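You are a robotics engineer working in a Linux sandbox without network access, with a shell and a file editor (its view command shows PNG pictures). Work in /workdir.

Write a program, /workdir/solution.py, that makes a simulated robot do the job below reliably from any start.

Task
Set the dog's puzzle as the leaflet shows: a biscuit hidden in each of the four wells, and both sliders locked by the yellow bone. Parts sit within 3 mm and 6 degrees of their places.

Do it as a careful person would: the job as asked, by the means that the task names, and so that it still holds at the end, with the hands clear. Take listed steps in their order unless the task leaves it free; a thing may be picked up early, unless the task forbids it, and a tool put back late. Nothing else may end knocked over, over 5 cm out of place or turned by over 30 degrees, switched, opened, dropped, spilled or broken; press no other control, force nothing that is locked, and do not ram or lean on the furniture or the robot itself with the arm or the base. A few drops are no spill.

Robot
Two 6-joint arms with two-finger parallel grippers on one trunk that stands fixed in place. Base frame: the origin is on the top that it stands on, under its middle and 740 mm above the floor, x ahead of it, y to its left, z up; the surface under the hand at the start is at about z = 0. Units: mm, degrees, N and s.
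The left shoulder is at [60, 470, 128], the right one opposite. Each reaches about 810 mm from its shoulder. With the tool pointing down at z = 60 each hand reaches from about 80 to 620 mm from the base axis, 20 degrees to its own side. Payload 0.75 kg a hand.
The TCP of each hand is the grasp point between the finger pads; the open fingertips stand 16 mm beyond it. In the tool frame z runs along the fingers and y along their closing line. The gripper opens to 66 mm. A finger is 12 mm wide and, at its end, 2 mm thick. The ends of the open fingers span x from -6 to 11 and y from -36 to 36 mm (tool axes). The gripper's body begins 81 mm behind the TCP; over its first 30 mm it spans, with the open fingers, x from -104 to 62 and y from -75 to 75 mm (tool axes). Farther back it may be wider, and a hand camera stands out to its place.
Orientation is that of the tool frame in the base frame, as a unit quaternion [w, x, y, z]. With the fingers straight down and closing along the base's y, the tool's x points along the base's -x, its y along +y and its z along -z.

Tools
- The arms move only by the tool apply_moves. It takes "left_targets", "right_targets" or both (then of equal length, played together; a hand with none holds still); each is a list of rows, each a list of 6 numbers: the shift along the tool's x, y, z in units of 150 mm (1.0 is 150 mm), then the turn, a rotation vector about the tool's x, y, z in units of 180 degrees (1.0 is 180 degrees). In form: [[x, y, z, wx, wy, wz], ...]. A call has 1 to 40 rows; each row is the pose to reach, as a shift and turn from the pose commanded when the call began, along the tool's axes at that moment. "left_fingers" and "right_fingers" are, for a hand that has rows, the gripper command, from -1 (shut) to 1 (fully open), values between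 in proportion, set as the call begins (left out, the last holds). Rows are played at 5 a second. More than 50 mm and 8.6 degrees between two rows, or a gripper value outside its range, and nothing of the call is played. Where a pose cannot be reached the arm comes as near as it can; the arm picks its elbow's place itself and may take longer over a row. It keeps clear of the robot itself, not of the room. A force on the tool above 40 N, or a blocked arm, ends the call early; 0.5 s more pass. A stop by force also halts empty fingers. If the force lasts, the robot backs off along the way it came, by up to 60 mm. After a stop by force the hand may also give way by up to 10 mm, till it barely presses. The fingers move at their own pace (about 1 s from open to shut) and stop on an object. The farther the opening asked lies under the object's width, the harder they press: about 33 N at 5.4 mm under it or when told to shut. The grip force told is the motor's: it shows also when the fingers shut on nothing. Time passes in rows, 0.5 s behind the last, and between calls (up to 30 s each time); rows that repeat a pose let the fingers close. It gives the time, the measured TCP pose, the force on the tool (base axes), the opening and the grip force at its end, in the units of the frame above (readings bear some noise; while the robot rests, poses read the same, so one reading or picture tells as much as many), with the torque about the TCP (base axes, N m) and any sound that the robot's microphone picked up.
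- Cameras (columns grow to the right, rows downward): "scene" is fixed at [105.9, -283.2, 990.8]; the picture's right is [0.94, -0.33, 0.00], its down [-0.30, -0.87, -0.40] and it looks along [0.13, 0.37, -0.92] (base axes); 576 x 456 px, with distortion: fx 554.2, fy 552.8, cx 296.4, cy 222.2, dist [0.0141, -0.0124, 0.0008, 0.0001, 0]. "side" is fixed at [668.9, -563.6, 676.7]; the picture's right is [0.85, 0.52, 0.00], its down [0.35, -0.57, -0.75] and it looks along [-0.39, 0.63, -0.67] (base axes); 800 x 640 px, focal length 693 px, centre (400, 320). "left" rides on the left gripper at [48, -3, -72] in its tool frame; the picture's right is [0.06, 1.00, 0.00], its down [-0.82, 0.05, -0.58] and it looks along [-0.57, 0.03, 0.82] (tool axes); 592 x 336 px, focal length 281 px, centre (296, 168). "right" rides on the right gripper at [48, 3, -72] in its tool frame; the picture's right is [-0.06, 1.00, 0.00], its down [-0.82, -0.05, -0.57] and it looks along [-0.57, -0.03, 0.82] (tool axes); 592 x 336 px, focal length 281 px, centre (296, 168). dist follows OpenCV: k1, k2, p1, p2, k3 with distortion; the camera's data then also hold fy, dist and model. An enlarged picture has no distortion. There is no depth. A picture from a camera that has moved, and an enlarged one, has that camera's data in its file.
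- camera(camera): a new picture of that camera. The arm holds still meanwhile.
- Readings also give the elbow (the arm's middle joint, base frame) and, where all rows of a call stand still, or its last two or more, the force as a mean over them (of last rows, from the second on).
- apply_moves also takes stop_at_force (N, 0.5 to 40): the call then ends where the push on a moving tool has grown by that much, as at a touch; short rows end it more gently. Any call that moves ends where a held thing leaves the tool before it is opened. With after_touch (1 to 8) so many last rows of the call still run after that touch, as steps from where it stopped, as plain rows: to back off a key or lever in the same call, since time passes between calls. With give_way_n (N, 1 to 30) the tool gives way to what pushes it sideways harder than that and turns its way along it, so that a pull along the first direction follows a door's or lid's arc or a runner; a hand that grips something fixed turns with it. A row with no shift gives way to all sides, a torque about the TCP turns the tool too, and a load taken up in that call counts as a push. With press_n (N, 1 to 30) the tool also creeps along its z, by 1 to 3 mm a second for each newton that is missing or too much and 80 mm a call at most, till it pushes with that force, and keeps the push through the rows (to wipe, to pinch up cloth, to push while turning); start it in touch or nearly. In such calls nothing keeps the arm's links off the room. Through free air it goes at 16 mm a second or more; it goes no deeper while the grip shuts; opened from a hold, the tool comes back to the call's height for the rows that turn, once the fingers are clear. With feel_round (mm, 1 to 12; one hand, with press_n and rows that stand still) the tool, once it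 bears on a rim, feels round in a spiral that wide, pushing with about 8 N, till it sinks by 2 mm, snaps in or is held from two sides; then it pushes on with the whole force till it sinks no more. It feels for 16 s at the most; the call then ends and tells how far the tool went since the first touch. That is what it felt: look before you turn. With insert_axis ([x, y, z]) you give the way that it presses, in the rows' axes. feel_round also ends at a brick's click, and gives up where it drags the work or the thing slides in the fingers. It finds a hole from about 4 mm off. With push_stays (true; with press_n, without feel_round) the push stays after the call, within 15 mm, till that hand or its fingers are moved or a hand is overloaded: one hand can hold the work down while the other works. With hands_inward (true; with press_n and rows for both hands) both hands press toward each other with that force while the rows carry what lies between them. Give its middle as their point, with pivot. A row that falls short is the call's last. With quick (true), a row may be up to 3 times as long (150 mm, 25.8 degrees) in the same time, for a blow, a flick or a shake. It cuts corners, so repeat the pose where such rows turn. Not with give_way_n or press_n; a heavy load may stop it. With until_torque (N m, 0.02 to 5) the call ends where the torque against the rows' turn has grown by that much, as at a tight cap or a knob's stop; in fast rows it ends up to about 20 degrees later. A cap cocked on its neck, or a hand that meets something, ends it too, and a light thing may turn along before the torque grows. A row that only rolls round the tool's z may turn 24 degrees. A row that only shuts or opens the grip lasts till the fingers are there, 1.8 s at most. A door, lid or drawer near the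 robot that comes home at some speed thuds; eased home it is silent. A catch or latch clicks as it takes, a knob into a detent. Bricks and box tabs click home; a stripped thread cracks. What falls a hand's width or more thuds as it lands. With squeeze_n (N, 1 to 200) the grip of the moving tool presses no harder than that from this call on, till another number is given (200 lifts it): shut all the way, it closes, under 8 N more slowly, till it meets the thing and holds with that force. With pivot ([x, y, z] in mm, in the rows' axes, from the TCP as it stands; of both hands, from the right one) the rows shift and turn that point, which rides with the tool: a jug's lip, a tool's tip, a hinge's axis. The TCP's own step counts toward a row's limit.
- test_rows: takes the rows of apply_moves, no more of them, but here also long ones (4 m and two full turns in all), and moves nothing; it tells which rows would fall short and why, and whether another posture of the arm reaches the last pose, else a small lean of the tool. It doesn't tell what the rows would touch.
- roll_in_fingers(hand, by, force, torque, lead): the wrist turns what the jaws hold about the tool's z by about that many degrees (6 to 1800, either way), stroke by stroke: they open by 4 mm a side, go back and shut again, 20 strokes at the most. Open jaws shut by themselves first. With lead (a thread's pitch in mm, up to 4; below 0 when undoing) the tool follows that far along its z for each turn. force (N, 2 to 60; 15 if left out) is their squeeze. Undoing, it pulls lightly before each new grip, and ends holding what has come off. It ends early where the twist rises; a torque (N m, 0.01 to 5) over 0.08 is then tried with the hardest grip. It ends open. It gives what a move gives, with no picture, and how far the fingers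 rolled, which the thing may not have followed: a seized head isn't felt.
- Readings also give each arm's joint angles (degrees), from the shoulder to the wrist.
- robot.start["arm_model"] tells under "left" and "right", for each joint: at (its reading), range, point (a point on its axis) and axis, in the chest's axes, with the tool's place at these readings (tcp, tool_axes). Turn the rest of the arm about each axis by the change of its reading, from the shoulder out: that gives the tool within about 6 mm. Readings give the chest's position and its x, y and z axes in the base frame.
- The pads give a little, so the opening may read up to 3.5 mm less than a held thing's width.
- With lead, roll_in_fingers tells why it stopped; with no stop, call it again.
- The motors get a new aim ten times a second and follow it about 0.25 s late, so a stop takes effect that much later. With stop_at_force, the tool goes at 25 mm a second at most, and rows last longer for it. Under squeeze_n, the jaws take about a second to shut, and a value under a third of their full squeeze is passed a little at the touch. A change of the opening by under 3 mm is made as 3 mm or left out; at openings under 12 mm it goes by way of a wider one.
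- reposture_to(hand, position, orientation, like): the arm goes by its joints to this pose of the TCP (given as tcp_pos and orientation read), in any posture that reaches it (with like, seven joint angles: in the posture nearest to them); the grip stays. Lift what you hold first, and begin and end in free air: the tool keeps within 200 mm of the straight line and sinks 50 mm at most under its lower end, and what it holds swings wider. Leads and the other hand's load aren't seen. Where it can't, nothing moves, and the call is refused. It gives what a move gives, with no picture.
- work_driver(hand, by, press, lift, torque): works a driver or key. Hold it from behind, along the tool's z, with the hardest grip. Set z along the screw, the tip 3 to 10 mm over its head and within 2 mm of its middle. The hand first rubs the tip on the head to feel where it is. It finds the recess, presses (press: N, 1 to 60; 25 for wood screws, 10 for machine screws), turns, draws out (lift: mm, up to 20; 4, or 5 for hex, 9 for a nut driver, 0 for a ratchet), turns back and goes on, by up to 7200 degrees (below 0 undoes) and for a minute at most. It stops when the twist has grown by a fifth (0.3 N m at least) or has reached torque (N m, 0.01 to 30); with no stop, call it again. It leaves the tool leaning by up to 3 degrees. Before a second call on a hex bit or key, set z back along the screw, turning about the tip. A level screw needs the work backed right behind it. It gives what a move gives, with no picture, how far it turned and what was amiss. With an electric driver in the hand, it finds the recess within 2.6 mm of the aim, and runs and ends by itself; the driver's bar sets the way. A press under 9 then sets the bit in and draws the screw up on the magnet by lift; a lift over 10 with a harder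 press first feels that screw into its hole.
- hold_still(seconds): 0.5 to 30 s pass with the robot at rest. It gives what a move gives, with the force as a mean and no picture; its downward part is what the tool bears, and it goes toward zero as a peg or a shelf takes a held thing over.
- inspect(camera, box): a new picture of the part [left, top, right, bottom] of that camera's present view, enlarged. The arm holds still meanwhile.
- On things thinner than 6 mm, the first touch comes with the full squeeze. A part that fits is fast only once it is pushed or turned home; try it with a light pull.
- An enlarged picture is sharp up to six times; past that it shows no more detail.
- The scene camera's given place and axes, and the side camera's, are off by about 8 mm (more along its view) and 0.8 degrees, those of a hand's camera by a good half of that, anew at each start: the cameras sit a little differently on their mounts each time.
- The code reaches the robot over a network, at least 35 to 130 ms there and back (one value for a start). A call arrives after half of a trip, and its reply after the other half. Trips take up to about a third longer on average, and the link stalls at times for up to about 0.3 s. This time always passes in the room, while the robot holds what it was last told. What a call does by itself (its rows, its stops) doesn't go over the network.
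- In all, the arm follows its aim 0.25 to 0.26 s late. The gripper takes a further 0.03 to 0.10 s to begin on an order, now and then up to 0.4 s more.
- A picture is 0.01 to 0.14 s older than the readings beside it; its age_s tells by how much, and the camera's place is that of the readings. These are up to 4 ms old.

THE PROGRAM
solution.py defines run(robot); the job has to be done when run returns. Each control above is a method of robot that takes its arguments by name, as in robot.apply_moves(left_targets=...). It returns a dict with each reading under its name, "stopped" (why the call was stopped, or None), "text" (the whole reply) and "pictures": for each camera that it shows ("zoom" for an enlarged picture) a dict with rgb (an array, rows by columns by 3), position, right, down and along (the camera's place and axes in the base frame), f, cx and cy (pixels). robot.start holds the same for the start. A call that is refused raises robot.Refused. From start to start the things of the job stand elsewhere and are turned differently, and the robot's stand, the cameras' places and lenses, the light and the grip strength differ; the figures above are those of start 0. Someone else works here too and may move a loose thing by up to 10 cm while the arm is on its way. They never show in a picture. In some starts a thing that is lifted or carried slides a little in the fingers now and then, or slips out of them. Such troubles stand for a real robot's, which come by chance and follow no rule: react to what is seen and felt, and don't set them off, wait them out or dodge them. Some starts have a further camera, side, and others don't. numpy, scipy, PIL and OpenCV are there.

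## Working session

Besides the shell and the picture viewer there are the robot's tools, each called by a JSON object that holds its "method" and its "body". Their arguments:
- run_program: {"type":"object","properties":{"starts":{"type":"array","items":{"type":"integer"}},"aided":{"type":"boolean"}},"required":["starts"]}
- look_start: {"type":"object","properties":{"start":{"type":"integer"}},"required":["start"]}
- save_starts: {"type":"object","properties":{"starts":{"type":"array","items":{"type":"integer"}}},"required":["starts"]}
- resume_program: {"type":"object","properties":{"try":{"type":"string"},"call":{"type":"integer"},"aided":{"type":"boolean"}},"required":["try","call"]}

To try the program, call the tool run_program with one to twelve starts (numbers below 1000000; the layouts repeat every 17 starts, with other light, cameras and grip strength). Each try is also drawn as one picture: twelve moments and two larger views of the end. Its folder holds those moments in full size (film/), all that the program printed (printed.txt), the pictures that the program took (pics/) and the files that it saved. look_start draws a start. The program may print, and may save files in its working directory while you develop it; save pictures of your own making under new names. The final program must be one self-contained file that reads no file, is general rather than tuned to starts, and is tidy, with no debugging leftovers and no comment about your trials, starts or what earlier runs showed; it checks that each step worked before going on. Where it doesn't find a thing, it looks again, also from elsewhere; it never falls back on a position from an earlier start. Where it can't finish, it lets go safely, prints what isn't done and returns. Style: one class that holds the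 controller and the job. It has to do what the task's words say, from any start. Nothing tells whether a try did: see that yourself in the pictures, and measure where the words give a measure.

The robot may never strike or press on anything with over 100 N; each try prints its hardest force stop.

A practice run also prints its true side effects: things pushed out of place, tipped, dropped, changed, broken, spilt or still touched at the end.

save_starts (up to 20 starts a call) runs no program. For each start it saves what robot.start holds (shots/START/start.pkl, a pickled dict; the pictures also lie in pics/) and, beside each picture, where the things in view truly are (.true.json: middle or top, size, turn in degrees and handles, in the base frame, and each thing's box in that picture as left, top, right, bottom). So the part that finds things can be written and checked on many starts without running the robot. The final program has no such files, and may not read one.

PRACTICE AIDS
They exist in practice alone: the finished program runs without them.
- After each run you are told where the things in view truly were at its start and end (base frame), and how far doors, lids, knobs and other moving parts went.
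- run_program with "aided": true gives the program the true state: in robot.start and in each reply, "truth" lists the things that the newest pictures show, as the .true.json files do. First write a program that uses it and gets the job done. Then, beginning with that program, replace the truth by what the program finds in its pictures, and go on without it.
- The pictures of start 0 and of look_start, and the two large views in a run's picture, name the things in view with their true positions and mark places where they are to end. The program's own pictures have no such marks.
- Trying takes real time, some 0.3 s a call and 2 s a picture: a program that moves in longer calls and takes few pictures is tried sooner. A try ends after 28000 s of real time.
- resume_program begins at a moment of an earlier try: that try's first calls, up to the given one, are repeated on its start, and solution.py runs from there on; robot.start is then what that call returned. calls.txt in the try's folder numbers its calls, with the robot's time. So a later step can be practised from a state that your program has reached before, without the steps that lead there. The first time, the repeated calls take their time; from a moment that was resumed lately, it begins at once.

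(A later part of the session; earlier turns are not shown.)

```bash
cd /workdir; cat src/f_job.py
```

```text
    # ------------------------------------------------------------ planning

    def strain(self, arm, tool, opening, ignore=None):
        """How awkward a pose is to work in, to come down to and to draw back from; infinite where it can't be done."""
        above, joints = raised(tool, 40), joints_for(arm, tool)
        if not (within_reach(arm, tool, joints) and within_reach(arm, above, joints_for(arm, above))):
            return np.inf
        room = self.room(tool, opening, ignore)
        if room < 0:
            return np.inf
        here, behind = ((post_distance(transform(tool, OPEN_HAND[:, :3] - Z * back), self.body) - OPEN_HAND[:, 3]).min()
                        for back in (0, 90))
        excess = [(stretch(arm, tool) - 0.8) / 0.06, (abs(joints[5]) - 120 * DEG) / (20 * DEG),
                  abs(joints[3]) / (40 * DEG), (8 - room) / 4, (32 - here) / 5, (20 - behind) / 4]
        return np.square(np.maximum(excess, 0)).sum()

    def strains(self, arm, kind, frames, gap, ignore=None):
        """The strain of handling a part at all these poses, for each yaw and lean; setbacks shuffle the choice."""
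        table = np.full((len(YAWS), len(LEANS)), np.inf)
        for i, j in np.ndindex(table.shape):
            if thickness(kind, YAWS[i]):
                opening = np.clip(thickness(kind, YAWS[i]) + gap, 0, FULL_OPENING)
                grip = grip_pose(kind, YAWS[i], LEANS[j])
                table[i, j] = max(self.strain(arm, frame @ grip, opening, ignore) for frame in frames)
        return table + (LEANS / (22 * DEG)) ** 2 + self.setbacks * self.chance.random(table.shape)

    def plan(self, kind, places):
        """The easiest way to get a loose part to one of the places: straight, or first to a spot between the arms."""
        stray = next((part for part in self.loose if part.kind is kind and not standing(part)), None)
        parts = [stray] if stray else [part for part in self.loose if part.kind is kind]
        picks = [(arm, part, self.strains(arm, kind, [part.pose], 22, part)) for arm in self.arms for part in parts]
        puts = [(arm, place, self.strains(arm, kind, [self.board @ place.entry], 8, stray))
                for arm in self.arms for place in places]
        options = [paired(arm, part, pick, place, put) for arm, part, pick in picks
                   for other, place, put in puts if other is arm]
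        best = min(options, key=lambda option: option.cost)
        if best.cost > 13:
            arm, part, pick = min(picks, key=lambda entry: entry[2].min())
            other, _, put = min(puts, key=lambda entry: entry[2].min())
            for spot in self.spots([arm, other], kind, part):
                relay = paired(arm, part, pick, None, self.strains(arm, kind, [spot], 16, part))
                relay.spot = spot
                relay.cost += put.min() + self.strains(other, kind, [spot], 22, part).min() + 8
                best = min(best, relay, key=lambda option: option.cost)
        if best.cost == np.inf:
            for part in parts:
                self.disprove(part)
            raise RuntimeError(f'neither hand can bring a {kind.name} to its place')
        return best

    def plan_touch(self, kind, frames, ignore, cost=0):
        """The hand, and its pose in a part's frame, for working with shut fingers where it would hold the part."""
        tables = [self.strains(arm, kind, [self.board @ frame for frame in frames], -FULL_OPENING, ignore)
                  + 3 * arm.parked + cost for arm in self.arms]
        k, i, j = np.unravel_index(np.argmin(tables), np.shape(tables))
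        if tables[k][i, j] == np.inf:
            raise RuntimeError(f'neither hand gets at the {kind.name}')
        return self.arms[k], grip_pose(kind, YAWS[i], LEANS[j])

    def spots(self, arms, kind, ignore=None):
        """Free spots on the table that these arms reach with most ease."""
        points = grid(np.arange(130, 480, 20), np.arange(-300, 301, 20), (0,))
        posts = [(*part.pose[:2, 3], part.kind.radius, 100) for part in self.loose if part is not ignore]
        room = np.minimum(post_distance(points, posts + [(0, 0, 90, 100)]), board_distance(points, self.board))
        if self.leaflet:
            room = np.minimum(room, leaflet_distance(points, self.leaflet.pose) - 40)
        room -= kind.radius
        far = np.max([np.linalg.norm(points[:, :2] - arm.shoulder[:2], axis=1) for arm in arms], axis=0)
        cost = np.where(room > 12, abs(far - 380) - 1.5 * np.minimum(room, 35), np.inf)
        return [pose(points[i]) for i in np.argsort(cost)[:9:3] if cost[i] < np.inf]

    def best_turn(self, arm, frame, period, grip):
        """Of the turns about z by whole periods, the one at which the load is easiest to hold at frame."""
        turns = [pose(turn=Z * yaw) for yaw in np.arange(0, 359 * DEG, period or YAWS[1])]
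        costs = [self.strain(arm, frame @ turn @ inverse(grip), arm.held.span + 8) for turn in turns]
        if min(costs) == np.inf:
            raise RuntimeError(f'the {arm.side} hand cannot put the {arm.held.kind.name} there as it holds it')
        return turns[np.argmin(costs)]

    def lookout(self, arm, tool, point, ahead=18.0):
        """The tool, turned the same, drawn back into free air with a point in the clear middle of its camera's view."""
        def freedom(frame):
            return min(self.lowest(arm, frame), CRUISE), min(self.room(frame, FULL_OPENING, load=arm.held), CLEARANCE)

        return max((drawn_in(arm, pose(point - transform(tool, (shift - ahead, 0, depth))) @ tool)
                    for shift, depth in grid((0, -15, 15), range(90, 200, 10))), key=freedom)

    def lookout_past_load(self, arm, goal):
        """A free lookout near the goal from which the load leaves enough of the board in sight."""
        def merit(tool):
            view = self.without(altered(arm.held.view, frame=tool @ arm.mount), self.on_board())
            edges = (sample(view.hidden, project(view, self.board, BOARD_EDGES[:, :3]), 1) == 0).sum()
            room = self.room(tool, arm.opening, load=arm.held)
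            return within_reach(arm, tool, joints_for(arm, tool)), min(room, CLEARANCE / 2), min(edges, 230)

        tool, point = self.holding(arm, goal), transform(self.board, goal[:3, 3])
        return max((self.lookout(arm, tool, point, ahead) for ahead in (10, 35, -15, 60, -40, 85)), key=merit)

    # ------------------------------------------------------------ taking hold

    def refit(self, view, part, reach):
        """Fits a loose part once more, from close by."""
        kind, start, spread = part.kind, part.pose, 0.7 * stray_spread(part.kind, part.pose)
        if standing(part):
            start, spread = levelled(part.pose), spread_of(10, 0.8, 0.3, 10 if kind.period else 0.1)
        elif kind is BISCUIT:
            view = without_wood(view, self.board)
        fit = fit_part(self.singled_out(view, kind, part.pose, part), kind, start, spread, reach, self.board)
        if not convincing(fit, 0.6):
            self.forget(part)
            raise RuntimeError(f'the {kind.name} is no longer where it was')
        part.pose = fit.pose

    def pick(self, plan):
        arm, part, kind = plan.arm, plan.part, plan.part.kind
        grip, planned, span = grip_pose(kind, plan.yaw, plan.lean), part.pose, thickness(kind, plan.yaw)
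        self.set_fingers(arm, FULL_OPENING)
        self.travel(arm, self.lookout(arm, planned @ grip, transform(planned, Z * kind.height / 2)))
        view = self.look(arm)
        if not standing(part):
            self.track_board(arm, view, search=False)
            self.refit(view, part, 7)
        elif part not in self.notice(view):
            self.disprove(part)
            if self.setbacks:
                self.notice_stray(view, kind)
            raise RuntimeError(f'the {kind.name} is not where it was')
        turn = heading(inverse(planned) @ part.pose)
        part.pose = part.pose @ pose(turn=-Z * (kind.period * round(turn / kind.period) if kind.period else turn))
        if np.linalg.norm(difference(planned, part.pose)[3:]) > 15 * DEG or \
                self.strain(arm, part.pose @ grip, min(span + 16, FULL_OPENING), part) == np.inf:
            raise RuntimeError(f'the {kind.name} needs another grip')
        self.travel(arm, raised(part.pose @ grip, kind.height + 12 - kind.tips), 16)
        self.refit(self.look(arm), part, 5)
        self.set_fingers(arm, min(span + 22, FULL_OPENING))
        self.settle(arm, raised(part.pose @ grip, kind.height + 12 - kind.tips), 3, 6)
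        self.glide(arm, part.pose @ grip, 7)
        self.refit(self.look(arm), part, 3)
        self.settle(arm, part.pose @ grip, 1.2, 1.3)
        self.set_fingers(arm, 0, kind.squeeze)
        if not span - 6 < arm.opening < span + 3:
            raise RuntimeError(f'the fingers missed the {kind.name}')
        view = self.look(arm)
        self.refit(view, part, 3)
        self.forget(part)
        view.hidden = grown(robot_pixels(self.without(view, [(part.pose, kind.solids)])), 3)
        arm.held = Record(kind=kind, grip=inverse(arm.tool) @ part.pose, meant=inverse(grip), span=arm.opening,
                          view=view)

    def check_grip(self, arm, view):
        """Sees how the part now sits in the fingers."""
        held, frame = arm.held, arm.tool @ arm.held.grip
        if arm.opening < held.span - 6:
            raise RuntimeError(f'the {held.kind.name} has slipped out')
        if held.kind is BISCUIT:
            fit = fit_held_biscuit(view, self.board, arm.tool, held.grip)
            if fit is None:
                return
        else:
            view, turn = self.singled_out(view, held.kind, frame), 1 if held.kind.period else 0.01
            fit = fit_held_part(view, held.kind, frame, spread_of(0.5, 0.5, 0.7, 0.7 * turn), 1, self.board)
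            for reach in (2.5, 7):
                if fit.share < 0.8:
                    wider = fit_held_part(view, held.kind, frame, spread_of(4, 4, 8, 8 * turn), reach, self.board)
                    fit = wider if wider.share > fit.share + 0.08 else fit
            if not convincing(fit, 0.7):
                raise RuntimeError(f'the {held.kind.name} has shifted in the fingers')
        held.grip = inverse(arm.tool) @ fit.pose
        if held.kind is BISCUIT and tilt(inverse(held.meant) @ held.grip) > 12 * DEG:
            raise RuntimeError('the biscuit has tipped in the fingers')

    def check_load(self, arm):
        """Looks at the load and the board; gives the load's pose in the board's frame."""
        view = self.look(arm)
        self.check_grip(arm, view)
        self.track_board(arm, view, search=False)
        return inverse(self.board) @ arm.tool @ arm.held.grip

    # ------------------------------------------------------------ putting down

    def holding(self, arm, frame):
        """The tool's pose that has its load at a pose in the board's frame."""
        return self.board @ frame @ inverse(arm.held.grip)

    def let_go(self, arm, gap):
        held, arm.held = arm.held, None
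        self.set_fingers(arm, min(held.span + gap, FULL_OPENING), held.kind.squeeze)

    def set_down(self, arm, spot):
        """Lowers the load till it touches the table; one that has turned in the fingers rights itself there."""
        tool = spot @ self.best_turn(arm, spot, 0, arm.held.meant) @ inverse(arm.held.meant)
        self.travel(arm, raised(tool, CRUISE), 28)
        with suppress(RuntimeError):
            self.check_grip(arm, self.look(arm))
        tool = raised(tool, -self.lowest(arm, tool))
        self.glide(arm, raised(tool, 12), 12)
        self.glide(arm, tool, 4, -2 * Z)
        self.loose.append(Part(arm.held.kind, levelled(arm.tool @ arm.held.grip)))
        self.let_go(arm, 16)

    def carry(self, arm, entry):
        """Brings the load to where the hand sees the board past it; gives the load's goal in the board's frame."""
        for _ in range(3):
            goal = entry @ self.best_turn(arm, self.board @ entry, arm.held.kind.period, arm.held.grip)
            planned = self.holding(arm, goal)
            self.travel(arm, self.lookout_past_load(arm, goal), 28)
            view = self.look(arm)
            self.check_grip(arm, view)
            if not self.track_board(arm, view):
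                raise RuntimeError('the board is out of sight')
            change = difference(planned, self.holding(arm, goal))
            if np.linalg.norm(change[:3]) < 12 and np.linalg.norm(change[3:]) < 6 * DEG:
                return goal
        raise RuntimeError('the board or the load keeps shifting')

    def align(self, arm, frame, flat, height):
        """Brings the load to a pose in the air over the board, by sight."""
        over = self.holding(arm, raised(frame, RAIL_TOP + 16 - frame[2, 3]))
        self.travel(arm, over, 14)
        self.settle(arm, over, 4, 7)
        for attempt in range(4):
            self.settle(arm, self.holding(arm, frame), flat if attempt else 3, height, arm.held.grip[:3, 3])
            miss = difference(self.check_load(arm), frame)
            if near_enough(miss / 1.3, flat, height):
                return

    def lower_biscuit(self, arm, goal):
        """Lets a biscuit as far into its well as the fingers can follow."""
        self.align(arm, raised(goal, 4), 1.0, 3)
        while self.room(self.holding(arm, raised(goal, -1)), arm.held.span + 7) > -0.7 and goal[2, 3] > WELL_FLOOR + 2:
            goal = raised(goal, -1)
        deepest = self.holding(arm, goal)
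        self.glide(arm, deepest, 4)
        for _ in range(3):
            tool = self.holding(arm, goal)
            self.settle(arm, raised(tool, deepest[2, 3] - tool[2, 3]), 1.0, 1.5, arm.held.grip[:3, 3])
            if apart(self.check_load(arm), goal) < 1.3:
                break

    def insert(self, arm, goal):
        """Sets the load into its recess; a side that stays up on the rim goes in first the next time."""
        held, high = arm.held, 0 * Z
        for _ in range(4):
            at = self.slip_in(arm, goal, high)
            if at[2, 3] < FLOOR + 3.5 and tilt(at) < 5.5 * DEG:
                return
            high = -unit(at[:3, 2] * (1, 1, 0))
            self.rise(arm, RAIL_TOP + 15)
            if np.linalg.norm(difference(held.meant, held.grip)[3:]) > 18 * DEG or \
                    self.strain(arm, self.holding(arm, goal), held.span + 8) == np.inf:
                break
        raise RuntimeError(f'the {held.kind.name} does not go in')

    def slip_in(self, arm, goal, first):
        """Puts in a low corner of the load, slides it to the walls and lays the load flat; gives where it then is."""
        kind = arm.held.kind
        ways = turned(((1, 0),), count=8) if kind is ROUND_COVER else grid((1, -1), (1, -1), (0,))
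        rim = (RAIL_TOP if kind is SLIDER or kind is BONE else BOARD_TOP) - FLOOR

        def slanted(way, shift, height, share=1.0):
            frame = pose(turn=np.cross(Z, unit(way)) * SLANT * share) @ goal
            frame[:3, 3] = goal[:3, 3] + way * shift + Z * height
            return frame

        def ease(way):
            tool = self.holding(arm, slanted(way, -ASIDE, rim + 8))
            joints = joints_for(arm, tool)
            lean = np.pi - tilt(tool)
            return (not within_reach(arm, tool, joints)) + stretch(arm, tool) + 0.05 * lean - 0.2 * way @ first

        way = min(ways, key=ease)
        self.align(arm, slanted(way, -ASIDE, rim + 8), 1.0, 3)
        along = 0 * X if kind is SLIDER else X  # a slider finds no wall along the channel
        stages = [(-ASIDE, 6.5, 1), (2.5 * (along + Y), 5.5, 1), (2 * (along + Y), 3, 1), (along + Y, 0, 0)]
        if kind is SLIDER or kind is BONE:
            stages[:1] = [(-ASIDE, 11.5, 1), (2.5 * along - ASIDE * Y, 10.5, 1), (1.5 * along - ASIDE * Y, 6.5, 1)]
        for shift, height, share in stages:
            self.glide(arm, self.holding(arm, slanted(way, shift, height, share)), 4, -3 * Z)
        return self.check_load(arm)

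    def sighted(self, view, place, frame):
        """The pose, in the board's frame, of a part that lies flat at about frame; None if the view shows none."""
        kind = place.kind
        view = self.singled_out(view, kind, self.board @ frame, place.part)
        if kind is BISCUIT:
            fit = fit_biscuit_in_well(view, self.board, frame)
            at = inverse(self.board) @ fit.pose
            inside = fit.match > 0.2 or apart(at, frame) < 4.3
            flat = fit.share - 1.5 * max(fit_biscuit_on_edge(view, self.board, place.rest).lead, 0) > 0.76
            return at if inside and flat and fit.count >= 20 else None
        spread, starts = spread_of(0.7, 0.3, 0.3, 1 if kind.period else 0.1), [frame]
        if kind is SLIDER:
            spread[0], starts = 3.7, [blend(place.entry, place.rest, step / 11) for step in range(-1, 12)]
        fit = max((fit_part(view, kind, self.board @ start, spread, 2.5, self.board) for start in starts),
                  key=lambda fit: (fit.hug + fit.share) * min(fit.count, 30))
        at, miss = inverse(self.board) @ fit.pose, difference(self.board @ frame, fit.pose)
        sunk = fit.afloat < 12 or kind is SLIDER and abs(at[0, 3]) > 5
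        shown = max(fit.hug, fit.share) > 0.65 and fit.count >= 20
        return at if shown and sunk and abs(miss[1]) < 2.2 and abs(miss[2]) < 1.5 else None

    def confirm(self, place, frame, first_views=()):
        """Makes sure that a part lies in the board at about frame, looking from other sides if need be."""
        for arm, view in chain(first_views, self.views_of(transform(self.board, frame[:3, 3]), (0, 60, -60))):
            at = self.sighted(view, place, frame) if self.track_board(arm, view) else None
            if at is not None:
                return at
        place.part = None
        raise RuntimeError(f'the {place.name} does not lie in its place')

    def inspect(self, arm, place, frame):
        """Draws the hand back from a part that it has left at about frame, and sees where the part lies."""
        place.part = Part(place.kind, frame)
        self.rise(arm, CRUISE)
        self.set_fingers(arm, FULL_OPENING)
        point = transform(self.board, frame[:3, 3] + Z * place.kind.height / 2)
        self.travel(arm, self.lookout(arm, arm.tool, point), 20)
        place.part.pose = self.confirm(place, frame, [(arm, self.look(arm))])

    def ready_to_hide(self, place):
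        """Whether the biscuit that is to go under a part still lies near the middle of its well."""
        below = next(other for other in self.places if apart(other.rest, place.rest) < 1)
        if below is not place and all(apart(at, self.board @ below.rest) > 48 for _, at in self.things()):
            below.part.pose = self.confirm(below, below.rest)
        return below is place or done(below)

    def centre(self, place):
        """Draws a biscuit toward the middle of its well with the tips of the shut fingers."""
        place.nudges += 1
        frame, way = place.part.pose, 0.75 * (place.rest - place.part.pose)[:3, 3]
        arm, grip = self.plan_touch(BISCUIT, [raised(place.rest, BISCUIT.height - BISCUIT.tips)], None)
        tool = self.board @ place.rest @ grip
        corner = np.array([2.7 + 5 * np.clip(-8 * tool[2, 0], -1, 1), 0, FINGERTIP])

        def touching(height):
            point = transform(self.board, frame[:3, 3] - 0.9 * way + Z * (BISCUIT.height + height))
            return pose(point - transform(tool, corner)) @ tool

        self.approach_board(arm, touching(0))
        self.travel(arm, touching(24), 14)
        self.settle(arm, touching(22), 2, 4)
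        self.glide(arm, touching(4), 6)
        self.settle(arm, touching(4), 1.5, 2)
        self.glide(arm, touching(-1), 3, -2 * Z)
        lead = arm.lead.copy()
        self.settle(arm, pose(self.board[:3, :3] @ way - 0.7 * Z) @ arm.tool, 0.8, 2.5)
        arm.lead = lead
        self.glide(arm, raised(arm.tool, 22), 6)
        self.inspect(arm, place, place.rest)

    def lay_flat(self, part):
        """Takes a biscuit that stands on edge by its faces, and lets it tip over on the table."""
        self.forget(part)
        at = inverse(self.board) @ part.pose @ pose(Z * BISCUIT.height / 2)
        axis = at[:3, 2]
        frame = pose(at[:3, 3] + 9.5 * unit(Z - axis * axis[2]) - BISCUIT.tips * Z, Z * np.arctan2(-axis[0], axis[1]))
        arm, grip = self.plan_touch(BISCUIT, [frame], None, 60 * np.sin(YAWS[:, None]) ** 2)
        self.set_fingers(arm, FULL_OPENING)
        self.travel(arm, self.lookout(arm, self.board @ frame @ grip, transform(self.board, frame[:3, 3])))
        self.track_board(arm, self.look(arm), search=False)
        tool = self.board @ frame @ grip
        self.set_fingers(arm, BISCUIT.height + 9)
        self.travel(arm, raised(tool, 26), 14)
        self.settle(arm, raised(tool, 22), 2, 4)
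        self.glide(arm, raised(tool, 8), 6)
        self.settle(arm, raised(tool, 8), 1, 2)
        self.glide(arm, raised(tool, -3), 3, -2 * Z)
        self.set_fingers(arm, 0, BISCUIT.squeeze)
        if abs(arm.opening - BISCUIT.height) > 5:
            raise RuntimeError('the fingers missed the biscuit')
        middle = transform(inverse(arm.tool) @ self.board, at[:3, 3]) * (1, 0, 1)
        arm.held = Record(kind=BISCUIT, grip=pose(middle, X * 90 * DEG) @ pose(-Z * BISCUIT.height / 2),
                          meant=pose(middle, X * 140 * DEG) @ pose(-Z * BISCUIT.radius), span=arm.opening)
        self.set_down(arm, self.spots([arm], BISCUIT)[0])
        self.set_fingers(arm, 44)
        self.glide(arm, drawn_in(arm, arm.tool @ pose(-25 * Z)), 6)

    def approach_board(self, arm, tool):
        """Takes a fresh look at the board from over a pose of the tool, then shuts the fingers."""
        self.set_fingers(arm, FULL_OPENING)
        self.travel(arm, self.lookout(arm, tool, transform(tool, FINGERTIP * Z)))
        if not self.track_board(arm, self.look(arm)):
            raise RuntimeError('the board is out of sight')
        self.set_fingers(arm, 0)

    def push(self, place):
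        """Pushes a slider along the channel to its end, by its knob, with shut fingers."""
        slider, way = place.part, np.sign(place.rest[0, 3])
        start, end = (pose((x, CHANNEL_Y, FLOOR)) for x in (slider.pose[0, 3] - 27 * way, place.rest[0, 3] - 15 * way))
        arm, grip = self.plan_touch(SLIDER, [start, end], slider, 2 * np.sin(2 * YAWS[:, None]) ** 2)
        self.approach_board(arm, self.board @ start @ grip)
        self.travel(arm, self.board @ raised(start, 26) @ grip, 14)
        self.settle(arm, self.board @ raised(start, 24) @ grip, 2, 4)
        self.glide(arm, self.board @ start @ grip, 7)
        self.settle(arm, self.board @ start @ grip, 2.5, 2.5)
        for share in (0.4, 0.7, 1):
            before, tool = self.board, self.board @ blend(start, end, share) @ grip
            self.glide(arm, tool, 6)
            seen = self.track_board(arm, self.look(arm), search=False)
            if not seen or apart(before, self.board) > 4 or apart(arm.tool, tool) > 6:
                break
        else:
            self.settle(arm, self.board @ end @ grip, 1.8, 4)
        self.glide(arm, pose(self.board[:3, :3] @ (-5 * way, 0, 12)) @ arm.tool, 7)
        self.inspect(arm, place, place.rest)
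        if not done(place):
            raise RuntimeError(f'the {place.name} has stopped short')

    def bring(self, places):
        """Takes a loose part to one of some places of its kind, or at least nearer."""
        kind = places[0].kind
        plan = self.plan(kind, places)
        arm, place = plan.arm, plan.place
        self.pick(plan)
        if place is None:
            self.set_down(arm, plan.spot)
            return
        goal = self.carry(arm, place.entry)
        if kind is BISCUIT:
            self.lower_biscuit(arm, goal)
        else:
            self.insert(arm, goal)
        self.let_go(arm, 7 if kind is BISCUIT else 12)
        self.inspect(arm, place, place.rest if kind is BISCUIT else place.entry)

    # ------------------------------------------------------------ the job

    def take_step(self, place):
        kind = place.kind
        on_edge = [part for part in self.loose if part.kind is BISCUIT and 40 * DEG < tilt(part.pose) < 140 * DEG]
        if on_edge:
            self.lay_flat(on_edge[0])
        elif kind is BISCUIT and place.part:
            self.centre(place)
        elif place.part:
            place.part.pose = self.confirm(place, place.part.pose)
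            if not done(place) and self.ready_to_hide(place):
                self.push(place)
        elif self.missing(kind):
            self.survey()
            if self.missing(kind):
                self.search(kind)
        elif kind is BISCUIT:
            self.bring([other for other in self.undone() if other.kind is BISCUIT and not other.part])
        elif kind is SLIDER or self.ready_to_hide(place):
            self.bring([place])

    def review(self):
        """Looks once more at the parts that lie on top; one that no view shows in its place is not done."""
        for place in self.places:
            if place.kind is not BISCUIT and place.kind is not SLIDER:
                self.confirm(place, place.rest)

    def free_hands(self):
        """After a setback: stands any load on the table, opens the fingers and lifts them clear."""
        for arm in self.arms:
            if arm.held:
                self.set_fingers(arm, 0, arm.held.kind.squeeze)
                arm.held = arm.held if arm.opening > arm.held.span - 6 else None
            if not arm.held and not arm.parked:
                self.set_fingers(arm, min(arm.opening + 8, FULL_OPENING))
            self.rise(arm, CRUISE)
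            if arm.halted:
                self.restate_aim(arm)
            if arm.held:
                spots = self.spots([arm], arm.held.kind)
                self.set_down(arm, spots[self.setbacks % len(spots)])
                self.rise(arm, CRUISE)

    def attempt(self, step, *arguments):
        """Runs a step from free hands; tells whether it went through."""
        try:
            if self.shaken:
                self.free_hands()
            self.shaken = False
            step(*arguments)
        except Exception as setback:
            print(f'Setback: {setback}')
            self.setbacks += PATIENCE // 2 if isinstance(setback, LookupError) else 1
            self.shaken = True
        return not self.shaken

    def run(self):
        while self.setbacks < PATIENCE and not self.attempt(self.prepare):
            pass
        most = 0
        while self.setbacks < PATIENCE:
            undone = self.undone()
            if len(self.places) - len(undone) > most:
                most, self.setbacks = len(self.places) - len(undone), 0
            if undone:
                self.attempt(self.take_step, undone[0])
            elif self.attempt(self.review):
                break
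        for arm in self.arms * 3:
            if not arm.parked:
                self.attempt(self.park, arm)
        undone = ', '.join(place.name for place in self.undone())
        print(f'Not done: {undone}.' if undone else 'The puzzle is set.')


def done(place):
    """Whether a place has its part; the oftener a biscuit was nudged, the farther off the middle it may lie."""
    if place.part is None:
        return False
    if place.kind is SLIDER:
        return abs(place.part.pose[0, 3]) > SLIDER_X - 1
    return place.kind is not BISCUIT or apart(place.part.pose, place.rest) < 1.5 + 0.1 * place.nudges ** 2


def convincing(fit, share):
    """Whether a part's fit lies on enough edges, or else covers the part's colour closely."""
    return fit.share >= share and max(fit.match, fit.hug) > 0.7 or fit.share > 0.35 and fit.match > 0.86


def standing(part):
    """Whether a loose part stands upright on the table."""
    return tilt(part.pose) < 4 * DEG and part.pose[2, 3] < 12


def grip_pose(kind, yaw, lean):
    """The tool's pose in the frame of a part that it takes."""
    return pointing_down(Z * kind.hold, yaw, lean) @ pose((-1.7, 0, kind.hold - kind.tips - FINGERTIP))


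def paired(arm, part, pick, place, put):
    """The best grip for taking a part and putting it down, turned in any way that suits the place."""
    shifts = range(0, len(YAWS), round(part.kind.period / YAWS[1]) if place and part.kind.period else 1)
    costs = np.array([pick + np.roll(put, -shift, axis=0) for shift in shifts])
    _, i, j = np.unravel_index(costs.argmin(), costs.shape)
    return Record(arm=arm, part=part, place=place, yaw=YAWS[i], lean=LEANS[j], cost=costs.min())


def run(robot):
    PuzzleSetter(robot).run()
```

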